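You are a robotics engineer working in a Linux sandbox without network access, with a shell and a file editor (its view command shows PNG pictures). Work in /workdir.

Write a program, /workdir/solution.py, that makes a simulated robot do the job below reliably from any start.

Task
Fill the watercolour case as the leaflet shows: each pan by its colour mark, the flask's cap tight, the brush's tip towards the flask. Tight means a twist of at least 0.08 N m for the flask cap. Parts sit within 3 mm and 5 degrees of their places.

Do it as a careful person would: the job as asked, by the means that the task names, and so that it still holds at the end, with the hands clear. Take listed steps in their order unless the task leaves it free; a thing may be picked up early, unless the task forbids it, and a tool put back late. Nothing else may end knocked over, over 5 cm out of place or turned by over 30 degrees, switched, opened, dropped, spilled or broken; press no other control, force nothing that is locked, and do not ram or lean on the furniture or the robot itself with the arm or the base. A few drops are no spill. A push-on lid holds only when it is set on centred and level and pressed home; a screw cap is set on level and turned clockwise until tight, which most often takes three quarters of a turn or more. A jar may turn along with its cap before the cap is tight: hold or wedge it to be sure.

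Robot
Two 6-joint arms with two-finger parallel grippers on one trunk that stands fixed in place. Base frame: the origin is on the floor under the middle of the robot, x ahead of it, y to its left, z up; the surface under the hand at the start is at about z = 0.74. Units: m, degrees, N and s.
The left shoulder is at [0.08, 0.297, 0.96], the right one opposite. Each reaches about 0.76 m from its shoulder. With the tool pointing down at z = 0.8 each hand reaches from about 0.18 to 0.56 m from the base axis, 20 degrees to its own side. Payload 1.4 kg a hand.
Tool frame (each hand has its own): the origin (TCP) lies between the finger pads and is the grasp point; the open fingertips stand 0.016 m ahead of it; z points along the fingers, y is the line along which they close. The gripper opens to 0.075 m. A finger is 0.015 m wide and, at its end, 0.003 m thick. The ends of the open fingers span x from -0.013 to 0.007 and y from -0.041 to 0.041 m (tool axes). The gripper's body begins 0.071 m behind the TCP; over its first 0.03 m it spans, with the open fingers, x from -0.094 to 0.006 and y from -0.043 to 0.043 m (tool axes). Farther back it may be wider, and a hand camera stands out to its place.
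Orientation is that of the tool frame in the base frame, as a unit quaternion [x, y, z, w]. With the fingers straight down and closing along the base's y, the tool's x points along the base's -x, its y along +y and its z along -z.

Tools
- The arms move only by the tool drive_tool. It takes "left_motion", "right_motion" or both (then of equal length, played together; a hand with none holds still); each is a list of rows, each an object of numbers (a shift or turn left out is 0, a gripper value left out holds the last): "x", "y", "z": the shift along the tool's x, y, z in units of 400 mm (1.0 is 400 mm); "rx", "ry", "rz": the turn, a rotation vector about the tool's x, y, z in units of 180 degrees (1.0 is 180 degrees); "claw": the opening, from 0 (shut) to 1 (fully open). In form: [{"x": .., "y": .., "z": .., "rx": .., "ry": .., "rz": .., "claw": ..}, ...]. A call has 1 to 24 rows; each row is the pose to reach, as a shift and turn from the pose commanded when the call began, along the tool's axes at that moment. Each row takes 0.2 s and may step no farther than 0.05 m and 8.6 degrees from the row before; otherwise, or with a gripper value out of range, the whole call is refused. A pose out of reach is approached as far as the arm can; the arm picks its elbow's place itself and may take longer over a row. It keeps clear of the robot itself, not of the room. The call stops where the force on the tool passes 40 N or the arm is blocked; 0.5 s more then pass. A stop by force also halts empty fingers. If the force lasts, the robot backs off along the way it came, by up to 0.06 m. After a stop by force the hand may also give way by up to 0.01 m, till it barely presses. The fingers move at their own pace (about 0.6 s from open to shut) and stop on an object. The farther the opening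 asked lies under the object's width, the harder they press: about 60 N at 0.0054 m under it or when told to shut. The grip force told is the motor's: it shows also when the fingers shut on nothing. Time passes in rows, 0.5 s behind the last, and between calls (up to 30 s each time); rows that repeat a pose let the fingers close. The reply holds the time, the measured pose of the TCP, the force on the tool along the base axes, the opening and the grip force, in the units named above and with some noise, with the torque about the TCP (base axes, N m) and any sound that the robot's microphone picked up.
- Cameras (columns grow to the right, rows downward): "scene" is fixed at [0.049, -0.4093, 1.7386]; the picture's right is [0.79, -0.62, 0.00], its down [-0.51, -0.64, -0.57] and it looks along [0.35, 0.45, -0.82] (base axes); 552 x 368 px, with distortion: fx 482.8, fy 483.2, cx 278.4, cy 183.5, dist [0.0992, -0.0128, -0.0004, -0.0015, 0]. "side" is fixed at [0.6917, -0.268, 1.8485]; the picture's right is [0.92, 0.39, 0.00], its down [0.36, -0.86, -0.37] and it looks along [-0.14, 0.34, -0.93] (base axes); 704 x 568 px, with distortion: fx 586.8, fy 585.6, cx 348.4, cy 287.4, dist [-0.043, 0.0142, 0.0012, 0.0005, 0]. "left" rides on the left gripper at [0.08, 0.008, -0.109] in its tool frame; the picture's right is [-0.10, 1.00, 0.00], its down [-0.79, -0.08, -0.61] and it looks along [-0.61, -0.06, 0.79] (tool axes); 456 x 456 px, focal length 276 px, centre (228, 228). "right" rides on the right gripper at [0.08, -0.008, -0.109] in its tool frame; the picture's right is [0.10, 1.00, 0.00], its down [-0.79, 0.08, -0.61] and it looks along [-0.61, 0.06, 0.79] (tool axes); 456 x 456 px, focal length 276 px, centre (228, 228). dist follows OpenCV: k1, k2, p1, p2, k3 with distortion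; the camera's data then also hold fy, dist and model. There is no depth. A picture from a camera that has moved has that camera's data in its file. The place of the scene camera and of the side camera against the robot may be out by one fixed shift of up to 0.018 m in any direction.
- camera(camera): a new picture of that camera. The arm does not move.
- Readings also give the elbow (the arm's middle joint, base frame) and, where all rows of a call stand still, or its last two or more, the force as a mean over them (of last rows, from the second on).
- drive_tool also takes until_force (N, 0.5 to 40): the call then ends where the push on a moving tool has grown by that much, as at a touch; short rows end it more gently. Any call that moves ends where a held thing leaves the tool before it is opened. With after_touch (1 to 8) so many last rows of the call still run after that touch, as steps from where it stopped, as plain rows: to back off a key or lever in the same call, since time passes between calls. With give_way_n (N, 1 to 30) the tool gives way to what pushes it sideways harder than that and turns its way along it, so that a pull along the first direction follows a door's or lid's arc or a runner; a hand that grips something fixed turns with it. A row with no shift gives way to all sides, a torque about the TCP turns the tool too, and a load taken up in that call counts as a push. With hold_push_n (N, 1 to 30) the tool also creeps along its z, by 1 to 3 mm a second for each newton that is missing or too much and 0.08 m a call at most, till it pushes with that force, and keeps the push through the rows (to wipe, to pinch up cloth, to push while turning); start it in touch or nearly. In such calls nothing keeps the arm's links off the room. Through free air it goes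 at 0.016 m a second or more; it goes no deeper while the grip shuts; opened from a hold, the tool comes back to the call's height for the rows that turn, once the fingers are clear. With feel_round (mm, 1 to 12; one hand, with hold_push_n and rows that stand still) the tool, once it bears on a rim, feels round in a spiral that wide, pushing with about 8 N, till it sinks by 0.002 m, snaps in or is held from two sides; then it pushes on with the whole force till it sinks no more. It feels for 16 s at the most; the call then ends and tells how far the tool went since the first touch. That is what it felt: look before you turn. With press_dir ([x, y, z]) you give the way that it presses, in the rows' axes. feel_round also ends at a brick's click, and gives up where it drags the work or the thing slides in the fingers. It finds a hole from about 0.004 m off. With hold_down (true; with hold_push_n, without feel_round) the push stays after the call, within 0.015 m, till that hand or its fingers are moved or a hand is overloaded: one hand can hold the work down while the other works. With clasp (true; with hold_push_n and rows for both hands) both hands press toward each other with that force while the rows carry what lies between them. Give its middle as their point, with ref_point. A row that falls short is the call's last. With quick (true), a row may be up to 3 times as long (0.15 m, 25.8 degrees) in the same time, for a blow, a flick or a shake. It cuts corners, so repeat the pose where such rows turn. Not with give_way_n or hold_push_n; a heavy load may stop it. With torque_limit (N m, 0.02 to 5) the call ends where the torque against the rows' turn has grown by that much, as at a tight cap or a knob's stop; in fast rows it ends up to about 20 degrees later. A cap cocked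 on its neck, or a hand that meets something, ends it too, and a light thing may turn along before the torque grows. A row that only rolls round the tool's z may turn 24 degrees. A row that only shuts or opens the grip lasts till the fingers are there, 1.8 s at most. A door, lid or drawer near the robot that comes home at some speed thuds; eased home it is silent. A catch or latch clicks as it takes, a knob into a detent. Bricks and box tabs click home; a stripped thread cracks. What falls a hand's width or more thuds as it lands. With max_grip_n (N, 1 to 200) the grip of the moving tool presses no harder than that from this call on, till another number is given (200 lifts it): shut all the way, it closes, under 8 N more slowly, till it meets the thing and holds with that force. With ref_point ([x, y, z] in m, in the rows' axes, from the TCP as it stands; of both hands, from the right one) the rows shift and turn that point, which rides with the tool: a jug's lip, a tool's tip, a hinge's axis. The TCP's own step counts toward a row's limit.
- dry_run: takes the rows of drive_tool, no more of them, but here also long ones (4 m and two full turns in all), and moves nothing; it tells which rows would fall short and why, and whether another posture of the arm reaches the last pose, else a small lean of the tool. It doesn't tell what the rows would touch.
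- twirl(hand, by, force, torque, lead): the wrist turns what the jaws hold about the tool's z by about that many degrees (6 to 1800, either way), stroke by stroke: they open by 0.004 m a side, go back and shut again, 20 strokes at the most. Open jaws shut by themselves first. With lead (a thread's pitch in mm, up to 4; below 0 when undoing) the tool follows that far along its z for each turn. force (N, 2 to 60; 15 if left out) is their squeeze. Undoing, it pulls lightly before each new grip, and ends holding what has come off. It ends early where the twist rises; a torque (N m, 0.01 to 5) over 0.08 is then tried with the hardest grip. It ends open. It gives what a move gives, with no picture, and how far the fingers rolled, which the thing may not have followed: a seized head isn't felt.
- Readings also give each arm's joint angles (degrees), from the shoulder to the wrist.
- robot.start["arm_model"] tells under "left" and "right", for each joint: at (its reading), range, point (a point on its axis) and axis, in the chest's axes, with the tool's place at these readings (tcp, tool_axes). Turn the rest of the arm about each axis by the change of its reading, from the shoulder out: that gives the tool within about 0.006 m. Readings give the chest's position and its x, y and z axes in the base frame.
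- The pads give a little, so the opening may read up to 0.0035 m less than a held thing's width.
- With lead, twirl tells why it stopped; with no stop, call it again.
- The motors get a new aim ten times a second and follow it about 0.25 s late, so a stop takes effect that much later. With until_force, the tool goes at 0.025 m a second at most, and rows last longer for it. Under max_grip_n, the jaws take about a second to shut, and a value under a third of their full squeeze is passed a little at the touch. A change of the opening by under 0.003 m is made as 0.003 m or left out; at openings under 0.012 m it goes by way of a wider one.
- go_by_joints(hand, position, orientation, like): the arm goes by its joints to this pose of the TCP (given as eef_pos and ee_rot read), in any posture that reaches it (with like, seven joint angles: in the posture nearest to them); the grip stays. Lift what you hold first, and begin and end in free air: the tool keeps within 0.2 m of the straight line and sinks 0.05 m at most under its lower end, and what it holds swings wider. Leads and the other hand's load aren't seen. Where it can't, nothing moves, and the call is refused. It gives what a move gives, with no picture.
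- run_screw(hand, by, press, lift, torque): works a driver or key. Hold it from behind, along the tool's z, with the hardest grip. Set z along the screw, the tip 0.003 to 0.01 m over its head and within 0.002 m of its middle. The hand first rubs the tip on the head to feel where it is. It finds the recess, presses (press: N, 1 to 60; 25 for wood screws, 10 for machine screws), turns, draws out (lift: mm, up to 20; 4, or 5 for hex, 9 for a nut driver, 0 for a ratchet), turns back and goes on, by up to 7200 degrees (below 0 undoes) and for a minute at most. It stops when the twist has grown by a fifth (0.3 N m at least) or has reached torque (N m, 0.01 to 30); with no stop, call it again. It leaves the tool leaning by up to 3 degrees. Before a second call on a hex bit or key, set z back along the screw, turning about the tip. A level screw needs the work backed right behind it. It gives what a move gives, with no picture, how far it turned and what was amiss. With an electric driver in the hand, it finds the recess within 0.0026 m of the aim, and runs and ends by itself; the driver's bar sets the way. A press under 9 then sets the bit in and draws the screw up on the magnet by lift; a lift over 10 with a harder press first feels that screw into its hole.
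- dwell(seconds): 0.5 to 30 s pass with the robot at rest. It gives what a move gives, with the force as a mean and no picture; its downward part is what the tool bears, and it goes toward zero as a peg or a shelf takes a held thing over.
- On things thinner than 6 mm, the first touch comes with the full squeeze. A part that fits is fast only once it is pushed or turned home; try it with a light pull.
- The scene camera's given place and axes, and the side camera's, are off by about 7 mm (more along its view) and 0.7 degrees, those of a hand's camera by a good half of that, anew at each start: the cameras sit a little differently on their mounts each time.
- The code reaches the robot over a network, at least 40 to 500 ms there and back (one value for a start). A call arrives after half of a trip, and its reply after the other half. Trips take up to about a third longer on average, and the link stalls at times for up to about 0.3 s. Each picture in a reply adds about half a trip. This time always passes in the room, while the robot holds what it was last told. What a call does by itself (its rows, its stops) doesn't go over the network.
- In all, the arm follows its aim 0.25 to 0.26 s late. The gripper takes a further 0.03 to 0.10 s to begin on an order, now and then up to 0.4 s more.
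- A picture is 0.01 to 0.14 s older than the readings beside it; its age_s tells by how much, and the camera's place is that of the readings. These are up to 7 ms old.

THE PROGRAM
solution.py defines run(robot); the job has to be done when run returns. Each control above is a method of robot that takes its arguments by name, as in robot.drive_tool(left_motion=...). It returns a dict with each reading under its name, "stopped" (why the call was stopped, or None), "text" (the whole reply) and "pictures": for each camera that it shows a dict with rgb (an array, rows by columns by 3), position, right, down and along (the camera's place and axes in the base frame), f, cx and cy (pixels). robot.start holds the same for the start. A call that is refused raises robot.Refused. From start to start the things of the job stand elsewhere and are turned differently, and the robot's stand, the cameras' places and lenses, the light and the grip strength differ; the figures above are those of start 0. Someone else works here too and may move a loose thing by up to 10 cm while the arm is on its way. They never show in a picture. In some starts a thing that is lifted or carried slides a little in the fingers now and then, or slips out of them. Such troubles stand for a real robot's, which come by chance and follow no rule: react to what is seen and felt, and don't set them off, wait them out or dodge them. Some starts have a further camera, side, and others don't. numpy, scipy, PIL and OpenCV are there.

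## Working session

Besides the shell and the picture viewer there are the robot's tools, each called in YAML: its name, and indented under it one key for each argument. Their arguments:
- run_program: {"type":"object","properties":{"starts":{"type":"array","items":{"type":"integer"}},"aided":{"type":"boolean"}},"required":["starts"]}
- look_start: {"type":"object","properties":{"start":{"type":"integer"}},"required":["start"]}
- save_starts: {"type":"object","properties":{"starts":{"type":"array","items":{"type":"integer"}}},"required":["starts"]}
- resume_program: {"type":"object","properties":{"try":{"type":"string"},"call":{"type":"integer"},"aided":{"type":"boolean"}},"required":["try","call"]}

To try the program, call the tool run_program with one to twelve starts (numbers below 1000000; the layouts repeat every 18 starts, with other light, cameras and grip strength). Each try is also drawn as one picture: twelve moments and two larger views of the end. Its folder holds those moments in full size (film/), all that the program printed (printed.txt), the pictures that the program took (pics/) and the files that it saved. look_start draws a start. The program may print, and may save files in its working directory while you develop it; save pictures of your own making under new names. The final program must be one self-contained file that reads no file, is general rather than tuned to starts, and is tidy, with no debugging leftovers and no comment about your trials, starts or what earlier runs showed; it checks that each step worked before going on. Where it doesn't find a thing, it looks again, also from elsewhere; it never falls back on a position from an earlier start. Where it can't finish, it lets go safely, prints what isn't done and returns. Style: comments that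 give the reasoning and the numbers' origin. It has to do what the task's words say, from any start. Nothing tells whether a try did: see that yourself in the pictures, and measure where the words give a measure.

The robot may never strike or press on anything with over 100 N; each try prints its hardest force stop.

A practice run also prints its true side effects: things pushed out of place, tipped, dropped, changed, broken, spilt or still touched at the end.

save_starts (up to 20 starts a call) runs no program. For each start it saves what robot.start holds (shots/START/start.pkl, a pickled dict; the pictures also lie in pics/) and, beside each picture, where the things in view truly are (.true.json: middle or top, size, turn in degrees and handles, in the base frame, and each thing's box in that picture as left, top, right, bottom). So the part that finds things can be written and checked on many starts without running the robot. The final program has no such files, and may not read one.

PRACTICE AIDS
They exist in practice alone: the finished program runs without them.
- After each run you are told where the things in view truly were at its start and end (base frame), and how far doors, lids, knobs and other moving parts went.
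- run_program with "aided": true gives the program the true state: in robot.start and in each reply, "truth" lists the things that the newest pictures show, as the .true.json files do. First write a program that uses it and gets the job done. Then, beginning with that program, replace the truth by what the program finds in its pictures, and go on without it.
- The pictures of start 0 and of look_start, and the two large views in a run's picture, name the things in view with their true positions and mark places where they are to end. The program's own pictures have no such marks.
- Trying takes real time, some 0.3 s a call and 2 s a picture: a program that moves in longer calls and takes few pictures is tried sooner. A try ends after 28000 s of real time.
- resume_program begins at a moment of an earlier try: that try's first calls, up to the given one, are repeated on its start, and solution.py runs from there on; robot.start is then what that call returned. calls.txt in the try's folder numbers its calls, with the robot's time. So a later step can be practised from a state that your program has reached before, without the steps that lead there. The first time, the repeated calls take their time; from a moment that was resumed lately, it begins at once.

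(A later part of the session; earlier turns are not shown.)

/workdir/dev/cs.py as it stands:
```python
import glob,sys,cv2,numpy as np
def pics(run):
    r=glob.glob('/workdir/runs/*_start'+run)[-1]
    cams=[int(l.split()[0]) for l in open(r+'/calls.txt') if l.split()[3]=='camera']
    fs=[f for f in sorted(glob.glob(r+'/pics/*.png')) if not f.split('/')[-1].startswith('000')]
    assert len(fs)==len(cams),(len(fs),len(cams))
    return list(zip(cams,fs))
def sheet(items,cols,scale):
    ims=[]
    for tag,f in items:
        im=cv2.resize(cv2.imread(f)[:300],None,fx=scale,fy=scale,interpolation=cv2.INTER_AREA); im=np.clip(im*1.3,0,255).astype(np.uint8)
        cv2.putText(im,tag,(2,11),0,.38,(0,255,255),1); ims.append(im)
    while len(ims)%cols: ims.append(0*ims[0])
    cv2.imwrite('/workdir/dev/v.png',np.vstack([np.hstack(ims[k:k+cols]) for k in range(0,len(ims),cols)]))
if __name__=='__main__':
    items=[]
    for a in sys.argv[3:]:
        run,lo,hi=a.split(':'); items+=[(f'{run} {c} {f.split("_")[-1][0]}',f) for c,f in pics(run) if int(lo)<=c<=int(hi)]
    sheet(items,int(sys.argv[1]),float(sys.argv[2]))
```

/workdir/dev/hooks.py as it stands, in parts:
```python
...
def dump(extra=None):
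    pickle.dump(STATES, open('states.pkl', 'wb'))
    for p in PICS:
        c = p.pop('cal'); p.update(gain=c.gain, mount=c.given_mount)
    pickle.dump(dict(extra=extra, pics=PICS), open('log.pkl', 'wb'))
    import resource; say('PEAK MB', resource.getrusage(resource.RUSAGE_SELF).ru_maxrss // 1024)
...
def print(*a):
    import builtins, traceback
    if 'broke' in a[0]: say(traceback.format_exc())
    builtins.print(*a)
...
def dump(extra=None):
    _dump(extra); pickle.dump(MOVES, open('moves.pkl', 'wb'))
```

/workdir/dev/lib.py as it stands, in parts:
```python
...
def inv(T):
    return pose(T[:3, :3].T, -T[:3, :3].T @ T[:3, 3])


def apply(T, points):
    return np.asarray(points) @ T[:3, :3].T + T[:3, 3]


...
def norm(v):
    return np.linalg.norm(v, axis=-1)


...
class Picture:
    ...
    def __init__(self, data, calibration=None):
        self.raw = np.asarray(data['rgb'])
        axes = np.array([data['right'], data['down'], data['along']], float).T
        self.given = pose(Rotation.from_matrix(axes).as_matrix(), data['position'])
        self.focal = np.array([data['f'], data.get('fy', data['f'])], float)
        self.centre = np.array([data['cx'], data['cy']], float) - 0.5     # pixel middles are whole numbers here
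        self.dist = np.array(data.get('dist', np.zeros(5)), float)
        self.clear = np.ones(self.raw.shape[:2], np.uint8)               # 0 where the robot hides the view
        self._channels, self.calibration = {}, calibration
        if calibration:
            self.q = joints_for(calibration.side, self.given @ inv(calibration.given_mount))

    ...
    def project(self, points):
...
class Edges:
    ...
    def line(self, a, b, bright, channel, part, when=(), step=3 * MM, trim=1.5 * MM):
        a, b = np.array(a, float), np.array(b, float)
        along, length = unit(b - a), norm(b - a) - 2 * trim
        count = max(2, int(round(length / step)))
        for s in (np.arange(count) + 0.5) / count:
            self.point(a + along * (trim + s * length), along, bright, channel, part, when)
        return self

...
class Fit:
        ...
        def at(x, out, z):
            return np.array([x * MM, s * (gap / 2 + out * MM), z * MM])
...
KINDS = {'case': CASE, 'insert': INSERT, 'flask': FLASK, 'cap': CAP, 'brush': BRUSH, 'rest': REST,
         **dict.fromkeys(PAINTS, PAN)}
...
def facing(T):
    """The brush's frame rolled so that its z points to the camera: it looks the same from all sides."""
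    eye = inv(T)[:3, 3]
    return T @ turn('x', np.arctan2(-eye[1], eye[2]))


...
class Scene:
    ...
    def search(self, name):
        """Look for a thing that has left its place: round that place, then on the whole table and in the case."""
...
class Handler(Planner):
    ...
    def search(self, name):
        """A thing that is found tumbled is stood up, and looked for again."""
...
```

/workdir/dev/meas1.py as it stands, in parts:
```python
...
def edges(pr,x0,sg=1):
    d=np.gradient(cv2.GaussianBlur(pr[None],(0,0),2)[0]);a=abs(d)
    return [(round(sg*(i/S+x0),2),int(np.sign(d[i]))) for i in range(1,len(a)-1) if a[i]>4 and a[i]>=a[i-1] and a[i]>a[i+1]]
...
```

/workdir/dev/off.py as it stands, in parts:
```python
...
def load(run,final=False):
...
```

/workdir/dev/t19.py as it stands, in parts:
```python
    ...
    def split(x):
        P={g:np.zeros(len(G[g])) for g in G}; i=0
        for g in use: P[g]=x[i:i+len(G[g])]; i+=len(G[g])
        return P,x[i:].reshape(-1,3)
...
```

View /workdir/dev/v.png

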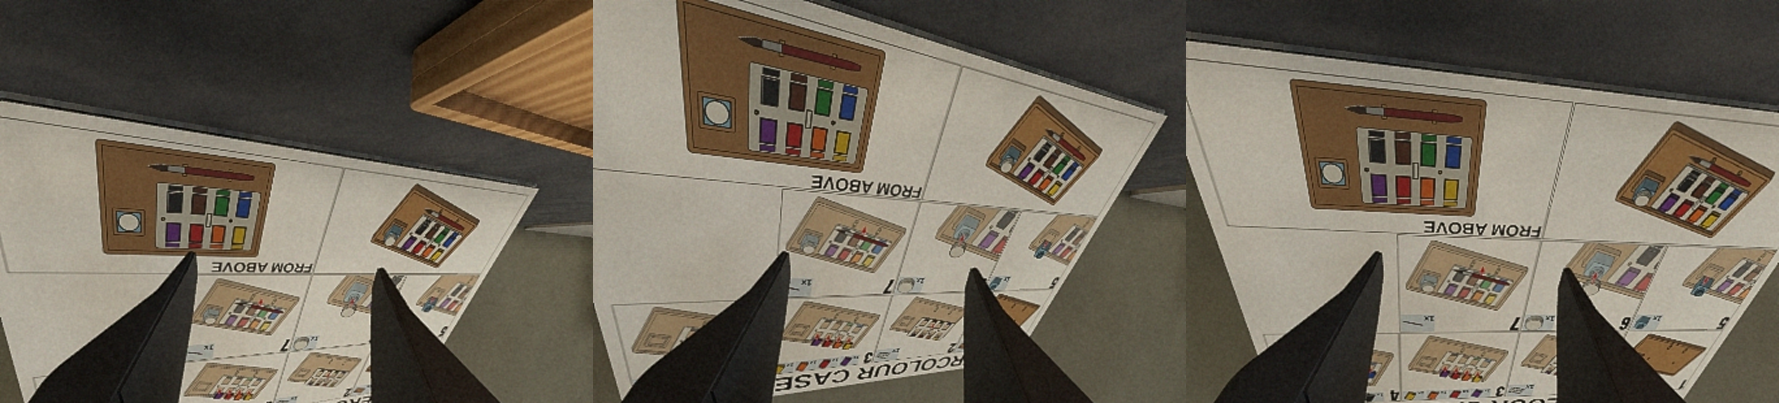

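```bash
cd /workdir; cat > dev/t58.py <<'E'
import cv2,numpy as np
from scipy.ndimage import map_coordinates
out=[]
S=5
for k in ('010','012','015','017','019'):
    im=cv2.imread(f'runs/048_start12/pics/{k}_right.png').astype(np.float32)
    g=im[...,0]  # blue: paper bright, case dark
    m=((im[...,2]>1.35*im[...,0])&(im[...,2]>50)).astype(np.uint8); m[310:]=0
    m=cv2.morphologyEx(m,cv2.MORPH_CLOSE,np.ones((5,5)))
    cs=cv2.findContours(m,cv2.RETR_EXTERNAL,cv2.CHAIN_APPROX_NONE)[0]
    cs=[c for c in cs if c[:,0,0].mean()<260 and cv2.contourArea(cv2.convexHull(c))>4000]
    c=cv2.convexHull(max(cs,key=lambda c:cv2.contourArea(cv2.convexHull(c))))[:,0].astype(np.float32)
    q=np.array([c[(c@d).argmax()] for d in ((-1,-1),(1,-1),(1,1),(-1,1))],np.float32)
    # picture: flask on the left (+x), brush on top (-y)
    W=np.array([(125,-85),(-125,-85),(-125,85),(125,85)],np.float32)
    for it in range(4):
        H=cv2.getPerspectiveTransform(W,q); lines=[]
        for a,b in zip(q,np.roll(q,-1,0)):
            t=np.linspace(.1,.9,40)[:,None]; p=a+t*(b-a); n=np.array([(b-a)[1],-(b-a)[0]]); n/=np.linalg.norm(n)
            o=np.arange(-4,4.01,.1); L=p[:,None]+o[:,None]*n
            pr=map_coordinates(g,[L[...,1],L[...,0]],order=3); d=pr[:,10:]-pr[:,:-10]; e=p+o[5:-5][d.argmax(1)][:,None]*n
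            v=cv2.fitLine(e.astype(np.float32),cv2.DIST_HUBER,0,.01,.01).ravel(); lines.append(np.cross([v[2],v[3],1],[v[2]+v[0],v[3]+v[1],1]))
        q=np.array([(lambda x:x[:2]/x[2])(np.cross(lines[i-1],lines[i])) for i in range(4)],np.float32)
    H=cv2.getPerspectiveTransform(W,q)
    X,Y=np.meshgrid(np.arange(-130,130,1/S),np.arange(-90,10,1/S)); P=cv2.perspectiveTransform(np.dstack([X,Y]).astype(np.float32),H)
    out.append(cv2.remap(im,P,None,cv2.INTER_CUBIC))
a=np.mean(out,0); v=np.clip(a*1.7,0,255).astype(np.uint8)
def tick(x,y0,y1,col): cv2.line(v,(int((x+130)*S),int((y0+90)*S)),(int((x+130)*S),int((y1+90)*S)),col,1)
for x in (-77.5,27.8,52,77.5): tick(x-16.1,-76,-66,(0,255,0)); tick(x-13.4,-50,-42,(255,0,255))
for x in (-54.5,11.7): tick(x,-76,-68,(255,255,0))
for x in (-54,-18,18,54):
    for s in (-10.5,10.5): tick(x-30+s,-5,5,(255,255,255))
cv2.imwrite('dev/v.png',v)
for o in out+[a]:
    row=o[int((90-59.5)*S):int((90-56.5)*S)].mean(0); xs=np.arange(-130,130,1/S)
    def edge(sig,lo,hi,sign):
        d=sign*np.gradient(cv2.GaussianBlur(sig[None],(0,0),2)[0]); i=np.flatnonzero((xs>lo)&(xs<hi)); return xs[i[d[i].argmax()]]
    cr=row[:,2]-1.3*row[:,1]; wh=row.min(1)
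    pans=o[int((90-12)*S):int((90-2)*S)].mean(0).min(1)
    ctr=[(edge(pans,x-30-15,x-30-6,-1)+edge(pans,x-30+6,x-30+15,1))/2-(x-30) for x in (-54,-18,18,54)]
    print('end %.1f handle end %.1f ferrule end %.1f'%(edge(row[:,1],-100,-86,-1)+77.5,edge(wh,5,20,1)-27.8,edge(wh,28,44,-1)-52),'ferrule mid %.1f'%((edge(wh,5,20,1)+edge(wh,28,44,-1))/2-39.9),'pans off',np.round(ctr,1))
E
python dev/t58.py
```

```text
end -8.5 handle end -12.4 ferrule end -19.6 ferrule mid -16.0 pans off [ 1.4 -3.3  0.1  0.6]
end -17.1 handle end -21.6 ferrule end -23.8 ferrule mid -22.7 pans off [-0.4 -1.5 -2.4 -3.2]
end -9.1 handle end -16.2 ferrule end -14.6 ferrule mid -15.4 pans off [ 0.8  0.2 -2.4  4.1]
end -15.7 handle end -15.2 ferrule end -16.8 ferrule mid -16.0 pans off [ 0.5  0.4 -0.   0.1]
end -15.9 handle end -15.0 ferrule end -17.2 ferrule mid -16.1 pans off [ 0.4  0.1 -0.1  0.1]
end -15.9 handle end -15.2 ferrule end -17.0 ferrule mid -16.1 pans off [ 0.3 -0.  -0.3 -0. ]
```

View /workdir/dev/v.png

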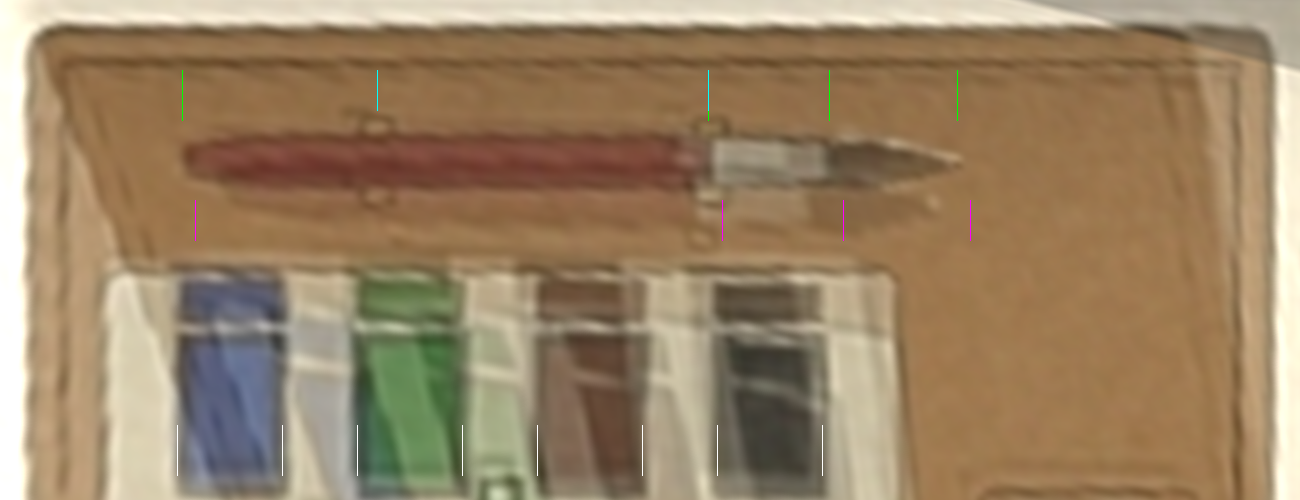

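```bash
cd /workdir; python dev/cs.py 9 0.42 6734:165:192 10807:78:97 12608:130:152 14409:325:360 14409:456:540
```

```text
(no output)
```

View /workdir/dev/v.png

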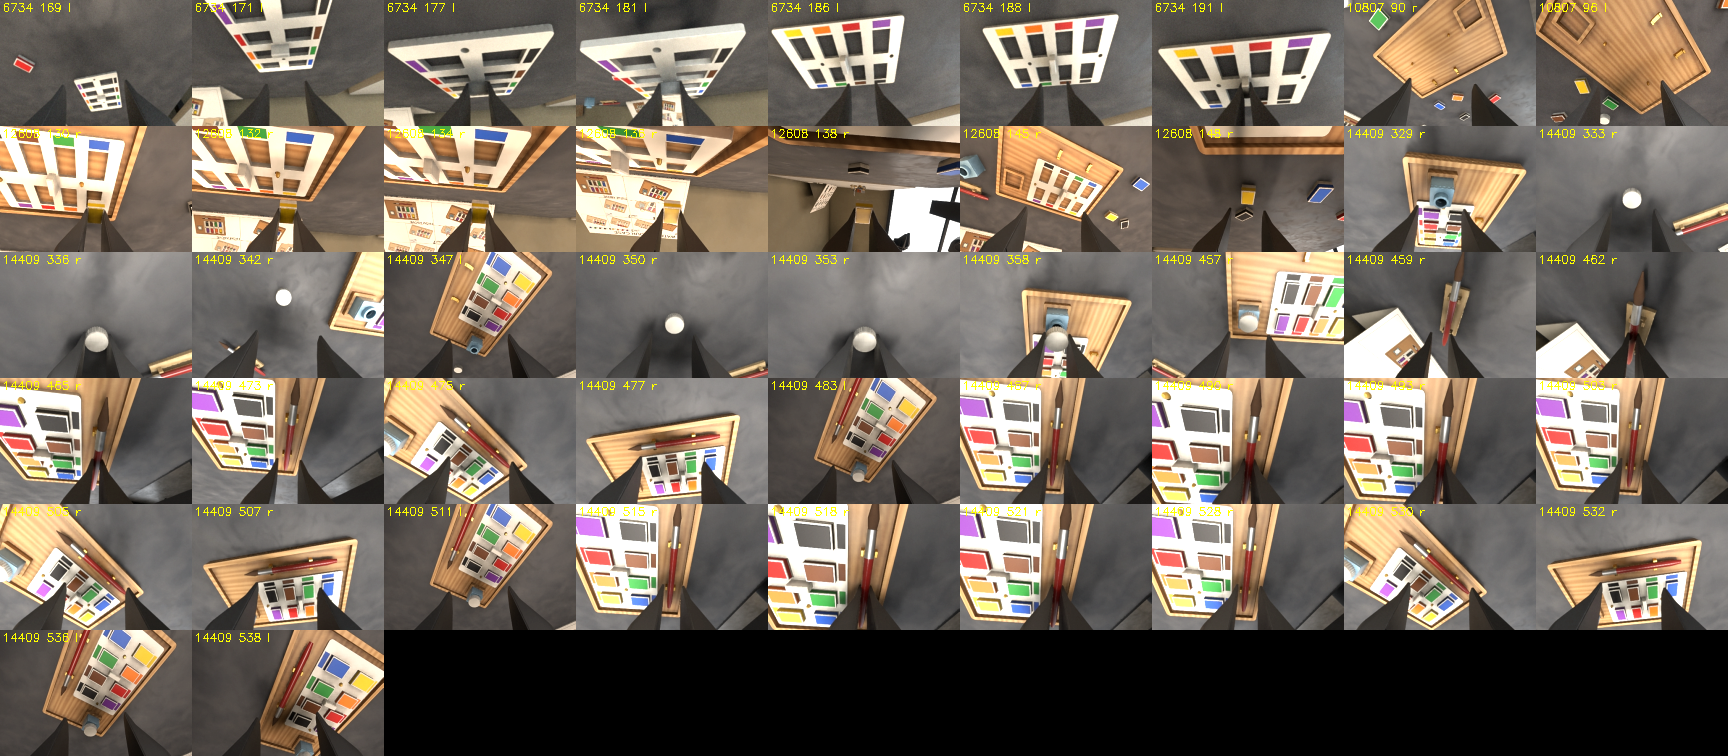

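```bash
cd /workdir; python - <<'E'
import sys; sys.path.insert(0,'dev')
from cs import *
import json
P=[(c,f) for c,f in pics('12608') if 118<=c<=160]
ims=[]
for c,f in P:
    j=json.load(open(f[:-3]+'json')); print(c,f.split('/')[-1],j['position'],j['along'])
    im=cv2.imread(f)[150:310,150:310]; im=cv2.resize(im,None,fx=2.2,fy=2.2,interpolation=cv2.INTER_CUBIC); im=np.clip(im*1.4,0,255).astype(np.uint8); cv2.putText(im,str(c),(2,14),0,.5,(0,255,255),1); ims.append(im)
while len(ims)%5: ims.append(0*ims[0])
cv2.imwrite('dev/v.png',np.vstack([np.hstack(ims[k:k+5]) for k in range(0,len(ims),5)]))
E
```

```text
120 144_right.png [0.3741, -0.1331, 0.8934] [0.8254, 0.1067, -0.5543]
122 146_right.png [0.3581, -0.4202, 0.8894] [0.7918, 0.0, -0.6108]
127 152_right.png [0.3573, -0.4184, 0.8469] [0.7847, 0.0044, -0.6198]
130 155_right.png [0.4057, -0.0738, 0.887] [0.7604, 0.1063, -0.6407]
132 157_right.png [0.3773, -0.0794, 0.8392] [0.9685, 0.1144, -0.221]
134 159_right.png [0.3759, -0.0773, 0.8181] [0.992, 0.1208, -0.0356]
136 162_right.png [0.3747, -0.0772, 0.7917] [0.9641, 0.1169, 0.2384]
138 164_right.png [0.4955, -0.0929, 0.789] [-0.045, 0.9658, 0.2556]
145 172_right.png [0.3656, -0.195, 1.0041] [0.6384, 0.2957, -0.7107]
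148 175_right.png [0.4966, -0.0814, 0.8707] [-0.0179, 0.8873, -0.4609]
153 180_right.png [0.4992, -0.0658, 0.829] [-0.0321, 0.8872, -0.4603]
156 184_right.png [0.3903, -0.0783, 0.8627] [0.8638, 0.1099, -0.4916]
```

View /workdir/dev/v.png

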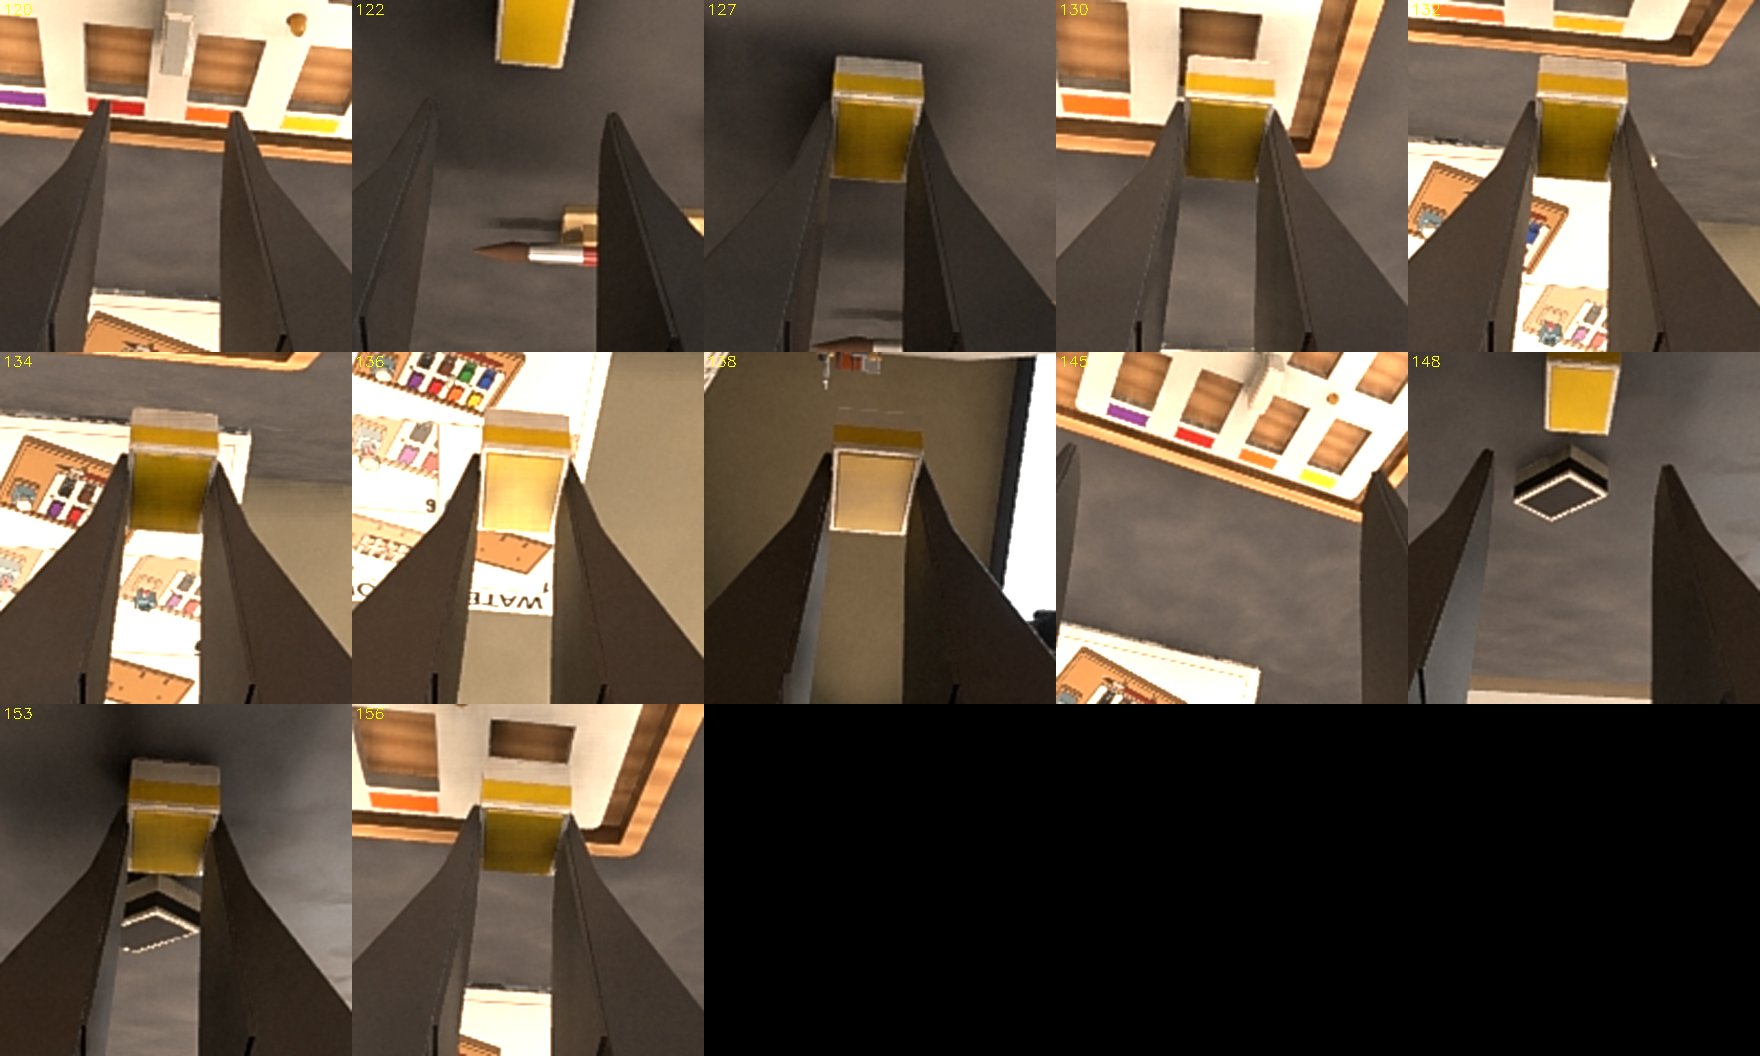

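```bash
cd /workdir/dev; cat > t59.py <<'E'
from off import *
import re,sys,lib
def stripes(picture, kind, T):
    inside = np.zeros_like(picture.clear)
    cv2.fillConvexPoly(inside, cv2.convexHull(np.rint(np.clip(picture.project(apply(T, kind.edges.points)),-3000,3000)).astype(np.int32)), 1)
    return cv2.dilate(inside,np.ones((3,3))) & picture.clear > 0
def slope(p):
    s = norm(cv2.Sobel(cv2.GaussianBlur(p.rgb,(0,0),0.7), cv2.CV_32F, 0, 1)) / 8
    return s/(s+8)
def likeness(a,b,kind,T,dy=0):
    m=stripes(a,kind,T)&(b.clear>0)
    if m.sum()<30: return np.nan
    return np.corrcoef(slope(a)[m],np.roll(slope(b),dy,0)[m])[0,1]
if __name__=='__main__':
  rows=[]
  for run in sorted(glob.glob('/workdir/runs/0[456][0-9]_*'))[int(sys.argv[1])::2]:
    if int(run.split('/')[-1][:3]) not in (43,49,55,56,59,61,62,65): continue
    L=open(run+'/dev.txt').read().split('\n'); P,_=load(run.split('/')[-1]); ref=None; fresh=False
    for l in L:
        if 'close_on' in l: fresh=True
        g=re.search(r'see_held <(\w+) .*> p(\d+) = (\w+) \[(.*)\]',l)
        if not g or g[1] not in KINDS: continue
        name,k,ok,d=g[1],int(g[2]),g[3],np.array(g[4].split(),float)
        if fresh: ref=k; T=None; fresh=False; continue
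        p=P[k]
        if T is None: T=inv(p.T)@p.at[name]
        Tf=facing(T) if name=='brush' else T
        c=likeness(P[ref],p,KINDS[name],Tf); c3=max(likeness(P[ref],p,KINDS[name],Tf,dy) for dy in (-3,3)); c1=max(likeness(P[ref],p,KINDS[name],Tf,dy) for dy in (-1,1))
        rows.append((run[-12:],name,ref,k,ok,norm(d[:3]),norm(d[3:]),c,c3,c1))
        if norm(d)>1: ref=k; T=None if 0 else T
  pickle.dump(rows,open(f'/tmp/like{sys.argv[1]}.pkl','wb'))
E
(timeout 560 python t59.py 0 > /tmp/a.txt 2>&1 &); timeout 560 python t59.py 1; sleep 15; cat /tmp/a.txt; python - <<'E'
import pickle,numpy as np
R=pickle.load(open('/tmp/like0.pkl','rb'))+pickle.load(open('/tmp/like1.pkl','rb'))
for kind in ('insert','pan','flask','cap','brush'):
    S=[r for r in R if (r[1]==kind or kind=='pan' and r[1] not in ('insert','flask','cap','brush'))]
    U=[r for r in S if r[5]<1 and r[6]<1]
    print(kind,len(S),'unmoved c pct',np.nanpercentile([r[7] for r in U],(0,2,10,50,90)).round(2),'3px',np.nanpercentile([r[8] for r in U],(10,50,90,100)).round(2),'zero beats 1px',np.mean([r[7]>r[9] for r in U]).round(2),'beats 3px',np.mean([r[7]>r[8] for r in U]).round(2))
    for r in S:
        if r not in U or r[4]=='False': print('   ',r[:5],np.round(r[5:],2))
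E
```

```text
insert 102 unmoved c pct [0.75 0.79 0.84 0.87 0.93] 3px [0.34 0.42 0.53 0.61] zero beats 1px 1.0 beats 3px 1.0
    ('043_start128', 'insert', 61, 62, 'True') [4.02 0.57 0.11 0.33 0.14]
    ('049_start143', 'insert', 66, 67, 'True') [4.73 2.35 0.35 0.69 0.48]
    ('055_start145', 'insert', 56, 57, 'True') [7.1  0.64 0.21 0.46 0.31]
    ('056_start166', 'insert', 49, 50, 'True') [2.91 0.64 0.03 0.21 0.05]
    ('062_start182', 'insert', 92, 97, 'True') [0.4  1.1  0.7  0.54 0.75]
    ('062_start182', 'insert', 97, 100, 'True') [0.41 1.1  0.73 0.55 0.78]
pan 501 unmoved c pct [0.64 0.73 0.81 0.9  0.94] 3px [0.18 0.31 0.49 0.61] zero beats 1px 1.0 beats 3px 1.0
    ('043_start125', 'red', 69, 70, 'True') [1.84 1.18 0.91 0.34 0.82]
    ('049_start143', 'yellow', 95, 99, 'True') [3.33 0.91 0.92 0.13 0.76]
    ('049_start143', 'green', 121, 125, 'True') [3.34 0.4  0.94 0.22 0.82]
    ('049_start145', 'orange', 61, 62, 'True') [3.09 0.2  0.81 0.46 0.71]
    ('055_start145', 'red', 69, 70, 'True') [1.22 2.11 0.89 0.31 0.81]
    ('055_start151', 'blue', 69, 70, 'True') [2.01 0.71 0.9  0.3  0.78]
    ('056_start153', 'orange', 57, 58, 'True') [2.6  0.62 0.8  0.34 0.67]
    ('059_start158', 'yellow', 58, 61, 'True') [0.78 1.21 0.87 0.14 0.79]
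    ('059_start158', 'yellow', 61, 62, 'True') [4.63 1.81 0.94 0.23 0.8 ]
    ('061_start163', 'yellow', 56, 57, 'True') [6.46 2.7  0.88 0.29 0.78]
    ('049_start144', 'red', 64, 65, 'True') [2.88 1.   0.83 0.36 0.71]
    ('055_start150', 'green', 83, 84, 'True') [4.49 0.3  0.91 0.26 0.79]
    ('056_start152', 'blue', 65, 66, 'True') [1.04 0.81 0.89 0.53 0.79]
    ('062_start168', 'brown', 88, 89, 'True') [2.76 0.55 0.91 0.3  0.77]
    ('062_start170', 'orange', 47, 48, 'True') [5.5  1.11 0.84 0.25 0.75]
    ('065_start174', 'yellow', 56, 57, 'True') [3.7  1.33 0.92 0.29 0.82]
    ('065_start176', 'yellow', 56, 58, 'True') [1.92 0.4  0.83 0.05 0.79]
    ('065_start179', 'yellow', 72, 73, 'True') [ 5.34 17.2   0.48  0.25  0.5 ]
    ('065_start179', 'yellow', 73, 74, 'True') [2.96 6.   0.82 0.16 0.71]
flask 73 unmoved c pct [0.56 0.58 0.62 0.73 0.83] 3px [0.19 0.27 0.4  0.47] zero beats 1px 0.98 beats 3px 1.0
    ('043_start125', 'flask', 94, 95, 'True') [2.14 1.53 0.75 0.19 0.56]
    ('055_start145', 'flask', 95, 96, 'True') [2.39 4.11 0.22 0.42 0.28]
    ('056_start166', 'flask', 95, 96, 'True') [1.05 1.62 0.62 0.38 0.59]
    ('049_start146', 'flask', 99, 100, 'True') [3.26 1.81 0.05 0.41 0.08]
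    ('061_start164', 'flask', 103, 104, 'True') [15.06 23.9   0.83  0.27  0.68]
    ('061_start164', 'flask', 104, 105, 'False') [0.   0.   0.62 0.24 0.55]
    ('061_start164', 'flask', 104, 106, 'False') [0.   0.   0.77 0.24 0.62]
    ('062_start170', 'flask', 79, 80, 'True') [2.28 2.6  0.17 0.42 0.29]
    ('062_start182', 'flask', 143, 144, 'True') [7.37 0.42 0.82 0.36 0.72]
cap 67 unmoved c pct [0.23 0.29 0.33 0.56 0.76] 3px [0.01 0.12 0.22 0.28] zero beats 1px 0.94 beats 3px 1.0
    ('043_start135', 'cap', 101, 102, 'True') [1.27 0.3  0.69 0.14 0.64]
    ('056_start153', 'cap', 91, 92, 'True') [1.16 1.22 0.46 0.54 0.66]
    ('065_start178', 'cap', 95, 96, 'True') [1.17 0.7  0.27 0.57 0.48]
brush 74 unmoved c pct [0.23 0.3  0.46 0.59 0.77] 3px [0.12 0.35 0.49 0.62] zero beats 1px 0.87 beats 3px 1.0
    ('043_start128', 'brush', 109, 110, 'True') [1.97 0.5  0.22 0.14 0.2 ]
    ('049_start143', 'brush', 146, 147, 'True') [1.19 0.81 0.57 0.13 0.5 ]
    ('062_start167', 'brush', 84, 85, 'True') [3.12 7.7  0.42 0.06 0.36]
    ('062_start169', 'brush', 93, 94, 'True') [1.59 1.97 0.59 0.22 0.5 ]
    ('062_start168', 'brush', 104, 105, 'True') [0.97 1.53 0.47 0.12 0.41]
```

```bash
cd /workdir; ls; ls dev | head -150; cmp solution.py dev/solution_v2.py && echo same; wc -l solution.py parts/*.py
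```

```text
dev
parts
pics
runs
shots
solution.py
start0
__pycache__
a.py
build.sh
chk.py
cov.py
cs.py
drv.py
dry.npy
e1.py
ed.py
ends066.txt
ends067.txt
ends068.txt
ends069.txt
ends070.txt
ev.py
ev2.py
hooks.py
id1.py
id2.py
id3.py
id5.pkl
kin0.py
lay.py
lg.sh
lib.py
m.py
meas1.py
meas2.py
meas3.py
odd.sh
off.py
par.py
parts_before_tumble
parts_pre_tidy
pv.py
simple.py
sm.sh
solution_v1.py
solution_v2.py
t1.py
t10.py
t11.py
t12.py
t13.py
t14.py
t15.py
t16.py
t17.py
t18.py
t19.py
t2.py
t20.py
t21.py
t22.py
t23.py
t3.py
t30.py
t31.py
t4.py
t40.py
t41.py
t42.py
t43.py
t44.py
t45.py
t46.py
t47.py
t48.py
t49.py
t5.py
t50.py
t51.py
t52.py
t53.py
t54.py
t55.py
t56.py
t57.py
t58.py
t59.py
t6.py
t7.py
t8.py
t9.py
v.png
x1.py
x10.py
x11.py
x12.py
x13.py
x14.py
x15.py
x16.py
x17.py
x18.py
x19.py
x2.py
x3.py
x4.py
x5.py
x6.py
x7.py
x8.py
x9.py
same
  2210 solution.py
    11 parts/p0_head.py
   147 parts/p1_geom.py
   293 parts/p2_vision.py
   192 parts/p3_models.py
   231 parts/p4_hand.py
   439 parts/p5_find.py
   265 parts/p6_plan.py
   276 parts/p7_job.py
   356 parts/p8_steps.py
  4420 total
```

```bash
cd /workdir; cat parts/p7_job.py
```

```text
# ---------------------------------------------------------------- handling

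class Handler(Planner):
    """Taking, carrying and setting down loose things, and dragging the big ones."""

    HOVER = 0.045          # from this far above a grasp the thing shows whole, ahead of the fingertips

    def settle(self, hand, T, tolerance=1.5 * MM, tries=3):
        """Friction leaves the tool a little off; what is missing is added to the command. The steps are
        small, so that a tool that is caught on something doesn't wind up a push."""
        for _ in range(tries):
            miss = T[:3, 3] - hand.pose[:3, 3]
            if norm(miss) < tolerance or norm(miss) > 0.012:
                break
            hand.drive([shift(*unit(miss) * min(0.8 * norm(miss), 3.5 * MM)) @ hand.command] * 2)
        return norm(T[:3, 3] - hand.pose[:3, 3])

    def close_on(self, hold):
        """From above the thing, go down and shut the fingers. True if they hold its width."""
        hand, T = hold.hand, self.at[hold.name] @ hold.taken
        above = hand.lifted(T @ shift(y=-0.022 * T[2, 1]), 0.022)          # midway between the fingers, even if rolled
        if norm(hand.pose[:3, 3] - T[:3, 3]) < 0.1 and hand.move(above, T, speed=0.05):
            hold.sure = self.settle(hand, T) < 8 * MM          # else the arm may slip on as the fingers shut
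            hand.fingers(0)
            if self.holds(hold):
                # The pads square the thing up and centre it; in their own plane it stays as it stood.
                off = to_vec(inv(T) @ hand.pose) * (1, 0, 1, 0, 1, 0)
                hold.grasp, hand.hold = hold.grasp @ from_vec(off), hold
                return True
        hand.misses.append(T)
        self.let_go(hold)
        return False

    @staticmethod
    def holds(hold):
        """The pads give, so that the opening reads up to 3.5 mm under the width."""
        return -4 * MM < hold.hand.gap - hold.width < 2.5 * MM

    def opening(self, hold, T):
        """As wide as the neighbours of the thing allow with the tool at T."""
        wide = [gap for gap in hold.width + np.array([22, 16, 11]) * MM if self.clearance(T, gap, hold.name) > 3 * MM]
        return hold.opening if hold.kind is CASE else (*wide, hold.opening)[0]

    def let_go(self, hold):
        hold.hand.fingers(self.opening(hold, hold.hand.pose))
        hold.hand.hold = None
        hold.hand.rise(self.HOVER, 0.05)

    def pick(self, name, choose):
        """Take the thing in the way that choose() gives, after a last look at it; None if there is no way."""
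        for _ in range(6):
            hold = choose() if name in self.at else None
            if hold is None:
                return None
            hand, before = hold.hand, self.at[name]
            self.use(hand)
            hand.travel(hand.lifted(before @ hold.taken, self.HOVER), gap=self.opening(hold, before @ hold.taken))
            picture = hand.look()
            if name in self.fallen:
                seen = self.see_askew(picture, name, 0.015, 15 * DEG)
            else:
                seen = self.see(picture, name, 0.02, 12 * DEG) or self.see(picture, name, 0.13, np.pi)
            if not seen:
                self.search(name)
                continue
            change = to_vec(inv(before) @ self.at[name])
            if norm(change[:3]) > 0.02 or norm(change[3:]) > 12 * DEG or not self.close_on(hold):
                continue
            self.see_held(hold, hand.look(), fresh=True)
            self.fallen.add(name)
            hand.rise(0.025, 0.05)
            if self.holds(hold):
                return hold
            self.put_back(hold)
        return None

    def see_held(self, hold, picture, fresh=False):
        """Measure how the thing sits in the fingers. One picture hardly tells its distance, so it counts as
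        being at the height at which it was taken, till it has plainly slid or swung."""
        across, mount = abs(hold.grasp[:3, 1]), hold.hand.calibration.mount
        seen = inv(hold.grasp @ mount)
        roll = inv(seen) @ facing(seen) if hold.kind is BRUSH else np.eye(4)

        def fit(doubt, swing=0, ahead=0, down=0):
            """doubt is how far it may be off along the pads and in height (mm), and in swing (degrees)."""
            sigma = np.r_[np.interp(across[:2], (0, 1), (doubt[0], 0.3)) * MM, doubt[1] * MM,
                          np.interp(across, (0, 1), (0.4, doubt[2])) * DEG]
            moved = hold.grasp @ shift(ahead * MM) @ turn('y', swing * DEG) @ inv(hold.grasp) @ shift(z=-down * MM)
            T = seen @ moved @ roll
            return fit_edges(picture, hold.kind.edges, T, sigma, (5, 3, 1.5, 1.5), T if swing else seen @ roll)

        if fresh:
            best = max((fit((2, 0.7, 1), ahead=ahead) for ahead in (0, 3, -3)), key=lambda f: f.count)
        else:
            fixed = np.repeat((0.05 * MM, 0.05 * DEG), 3)
            best = still = fit_edges(picture, hold.kind.edges, seen @ roll, fixed, (1.5,))
            for guess in itertools.product((0, 10, -10, 22, -22), (0, 4, -4), (0, 4, 8, 12, -6)):
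                if best.share > 0.82:
                    break
                other = fit((1, 4, 2), *guess)
                if other.share > 0.65 and other.count > max(1.3 * still.count, 1.1 * best.count):
                    best = other
        if best.share < 0.45 or best.count < 12:
            return False
        hold.grasp = inv(mount @ best.T @ inv(roll))
        self.at[hold.name] = hold.pose
        return True

    def carry(self, hold, goal):
        """To the goal, just high enough to clear what lies under the way: should it slip, it won't fall far."""
        hand, T = hold.hand, goal @ hold.grasp
        way = np.array([level(step @ inv(hold.grasp)) for step in [hand.pose] + hand.route(T, 0)])
        tops = [at[2, 3] + max(centre[2] + half[2] for centre, half in KINDS[name].solids)
                for name, at in self.at.items()
                if name != hold.name and room(way, hold.kind.half, apply(at, KINDS[name].footprint)).min() < 0.03]
        hand.travel(T, max(tops + [TABLE + PAN_TOP]) + 0.016 + T[2, 3] - goal[2, 3])
        self.at[hold.name] = hold.pose
        return self.holds(hold)

    def set_down(self, hold, spot):
        """Carry the thing to that spot on the table and press it down a little, so that it surely stands."""
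        hand = hold.hand
        if self.carry(hold, shift(z=0.02) @ spot):
            self.see_held(hold, hand.look())
            T = spot @ hold.grasp
            hand.move(hand.lifted(T, 0.01), shift(z=-2 * MM) @ T, speed=0.04)
        if not self.holds(hold):
            return self.put_back(hold)
        self.at[hold.name] = flat(*hold.pose[:2, 3], spot[2, 3], yaw_of(hold.pose))
        self.fallen.discard(hold.name)
        self.let_go(hold)

    def put_back(self, hold):
        """Empty the hand: what it still holds goes to the nearest free spot, what it has lost is looked for."""
        self.at[hold.name] = hold.pose
        if self.holds(hold):
            spots, costs = self.free_spots(hold.name, [])
            spots = spots[:, None] @ np.array([np.eye(4), turn('z', np.pi)])
            costs = costs[:, None] + strain(hold.hand, spots @ hold.grasp)
            self.set_down(hold, spots[np.unravel_index(costs.argmin(), costs.shape)])
        else:
            hold.hand.hold = None
            hold.hand.rise(self.HOVER, 0.05)
            self.search(hold.name)

    def set_aside(self, name, keep_off=(), for_grasp=False):
        """Move the thing to a free spot, one from which it goes well into the case if for_grasp."""
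        def choose():
            spots, costs = self.free_spots(name, keep_off)
            costs = costs + np.minimum(self.ease(name, spots), np.inf if for_grasp else 4) * (1.0 if for_grasp else 0.3)
            best = np.argsort(costs)[:150]
            return self.plan(name, spots[best], False, costs[best]) if len(best) else None

        if KINDS[name] is INSERT and (hold := choose()):
            self.make_room(name, hold.goal[None])
        hold = self.pick(name, choose)
        if hold:
            self.set_down(hold, hold.goal)
        return bool(hold)

    def stand_up(self, form):
        """Take a tumbled thing with the fingers leaning one way and put it down, leaning the other way, on the
        edge of its foot: so far past its balance that it drops upright. Where the arm can't lean that far,
        the thing is only brought nearer. True if it was moved."""
        kind = KINDS[form]
        edge, balance = shift(-kind.half[0]), np.arctan2(kind.half[0], kind.height / 2)
        angles = np.array([0, *np.minimum(balance + np.array([15, 22, 30, 40]) * DEG, np.pi / 2)])
        tips = np.array([edge @ turn('y', -angle) @ inv(edge) for angle in angles])

        def choose():
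            spots, costs = self.free_spots(form, [], 0.03)
            best = np.argsort(costs)[:80]
            return self.plan(form, (spots[best, None] @ tips).reshape(-1, 4, 4), False,
                             costs[best, None] + (12, 3, 1.5, 0.5, 0)) if len(best) else None

        hold = self.pick(form, choose)
        if hold:
            T = hold.goal @ hold.grasp
            hold.hand.travel(hold.hand.lifted(T, 0.02), TABLE + 0.1)
            if self.holds(hold):
                hold.hand.move(shift(z=-1 * MM) @ T, speed=0.03)
            self.at[form] = hold.pose
            self.let_go(hold)
        return bool(hold)

    def search(self, name):
        """A thing that is found tumbled is stood up, and looked for again."""
        for _ in range(5):
            if super().search(name):
                return True
            form = next((form for form in TUMBLED.get(KINDS[name], ()) if form in self.at), None)
            if form is None or not self.stand_up(form) and form in self.at:
                return False
            if form in self.at:
                self.at[name] = self.at.pop(form)
                self.fallen.add(name)
        return False

    def make_room(self, name, poses):
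        """Set aside the small things that this one would meet in those poses."""
        swept = [apply(T, KINDS[name].footprint) for T in (*poses[:-1:4], poses[-1])]
        for other in self.blockers(name, poses, 0.02):
            if KINDS[other] in self.SMALL:
                self.set_aside(other, swept)

    def bring_case(self):
        """Drag the empty or part-filled case to where both arms reach into it. True if it was moved."""
        moved = False
        for _ in range(8):
            way, blockers = self.case_route()
            if way is None:
                break
            if blockers:
                self.make_room('case', way)
                if self.blockers('case', way, 0.012):
                    continue
            hold, way = self.case_handle(way)
            if hold is None:
                break
            hand = hold.hand
            if not self.view_case(hand) or norm(to_vec(inv(way[0]) @ self.at['case']) * (1, 1, 0, 0, 0, 0.15)) > 0.025:
                continue
            hand.travel(hand.lifted(self.at['case'] @ hold.taken, self.HOVER), gap=hold.opening)
            self.see_base(hand.look(), shift(*hold.taken[:3, 3]))
            if self.close_on(hold):
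                grip = inv(self.at['case']) @ hand.pose
                path = [flat(*T[:2, 3], self.at['case'][2, 3], yaw_of(T)) @ grip for T in way[1:]]
                if hand.follow(path):          # the soft arm trails under the load; that is made up for, then eased
                    hand.drive([shift(*path[-1][:2, 3] - hand.pose[:2, 3]) @ hand.command] * 2)
                    hand.follow([hand.pose])
                self.set_case(hand.pose @ inv(grip))
                self.case_moves, moved = self.case_moves + 1, True
                self.let_go(hold)
            self.view_case(hand)
        return moved

    def pull_insert(self):
        """Hook the shut fingers into a pocket and draw the insert along the table, towards the arm."""
        hand = self.nearer('insert')
        for _ in range(3):
            now = self.at['insert']
            inward = np.arctan2(*(ARM_BASE[hand.side][:2] - now[:2, 3])[::-1])
            length = max(0.06, norm(ARM_BASE[hand.side][:2] - now[:2, 3]) - 0.5)
            ways = [(abs(angle) / 40, slide(now, shift(*turn('z', inward + angle * DEG)[:3, 0] * length
                                                       / np.cos(angle * DEG)) @ now)) for angle in range(-40, 41, 10)]
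            way = min(ways, key=lambda way: way[0] + self.toll(self.blockers('insert', way[1], 0.02)))[1]
            self.make_room('insert', way)
            pull = way[-1, :3, 3] - now[:3, 3]
            options = []
            for pocket, swing, lean in itertools.product(POCKETS, range(-90, 91, 30), range(0, 46, 5)):
                tips = apply(now, (*pocket, 2.5 * MM))
                T = flat(*tips, hand.azimuth(tips)) @ turn('y', -lean * DEG) @ tool_pose((0, 0, 0), swing * DEG)
                T = shift(z=TIP_HALF * np.sin(lean * DEG)) @ T @ shift(z=-FINGERTIP)
                arm = tips - now[:3, 3]          # pulled ahead of its middle, the insert trails without turning
                cost = strain(hand, T) + strain(hand, shift(*pull) @ T) + (lean / 30) ** 2
                options.append((cost + 4 * (1 - unit(arm) @ unit(pull)), T))
            T = next((T for cost, T in sorted(options, key=lambda option: option[0])
                      if np.isfinite(cost) and self.clearance(T, 0.0, None) > 1.5 * MM), None)
            if T is None:
                return False
            self.use(hand)
            hand.travel(hand.lifted(T, self.HOVER), gap=0)
            if not self.see(hand.look(), 'insert', 0.025, 12 * DEG):
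                if not self.search('insert'):
                    return False
                continue
            T = self.at['insert'] @ inv(now) @ T
            hand.move(hand.lifted(T, 0.02), T, speed=0.05)
            self.settle(hand, T)
            hand.move(shift(*pull) @ T, speed=0.05)
            hand.rise(self.HOVER, 0.05)
            self.at['insert'] = shift(*pull) @ self.at['insert']
            return self.search('insert')
        return False
```

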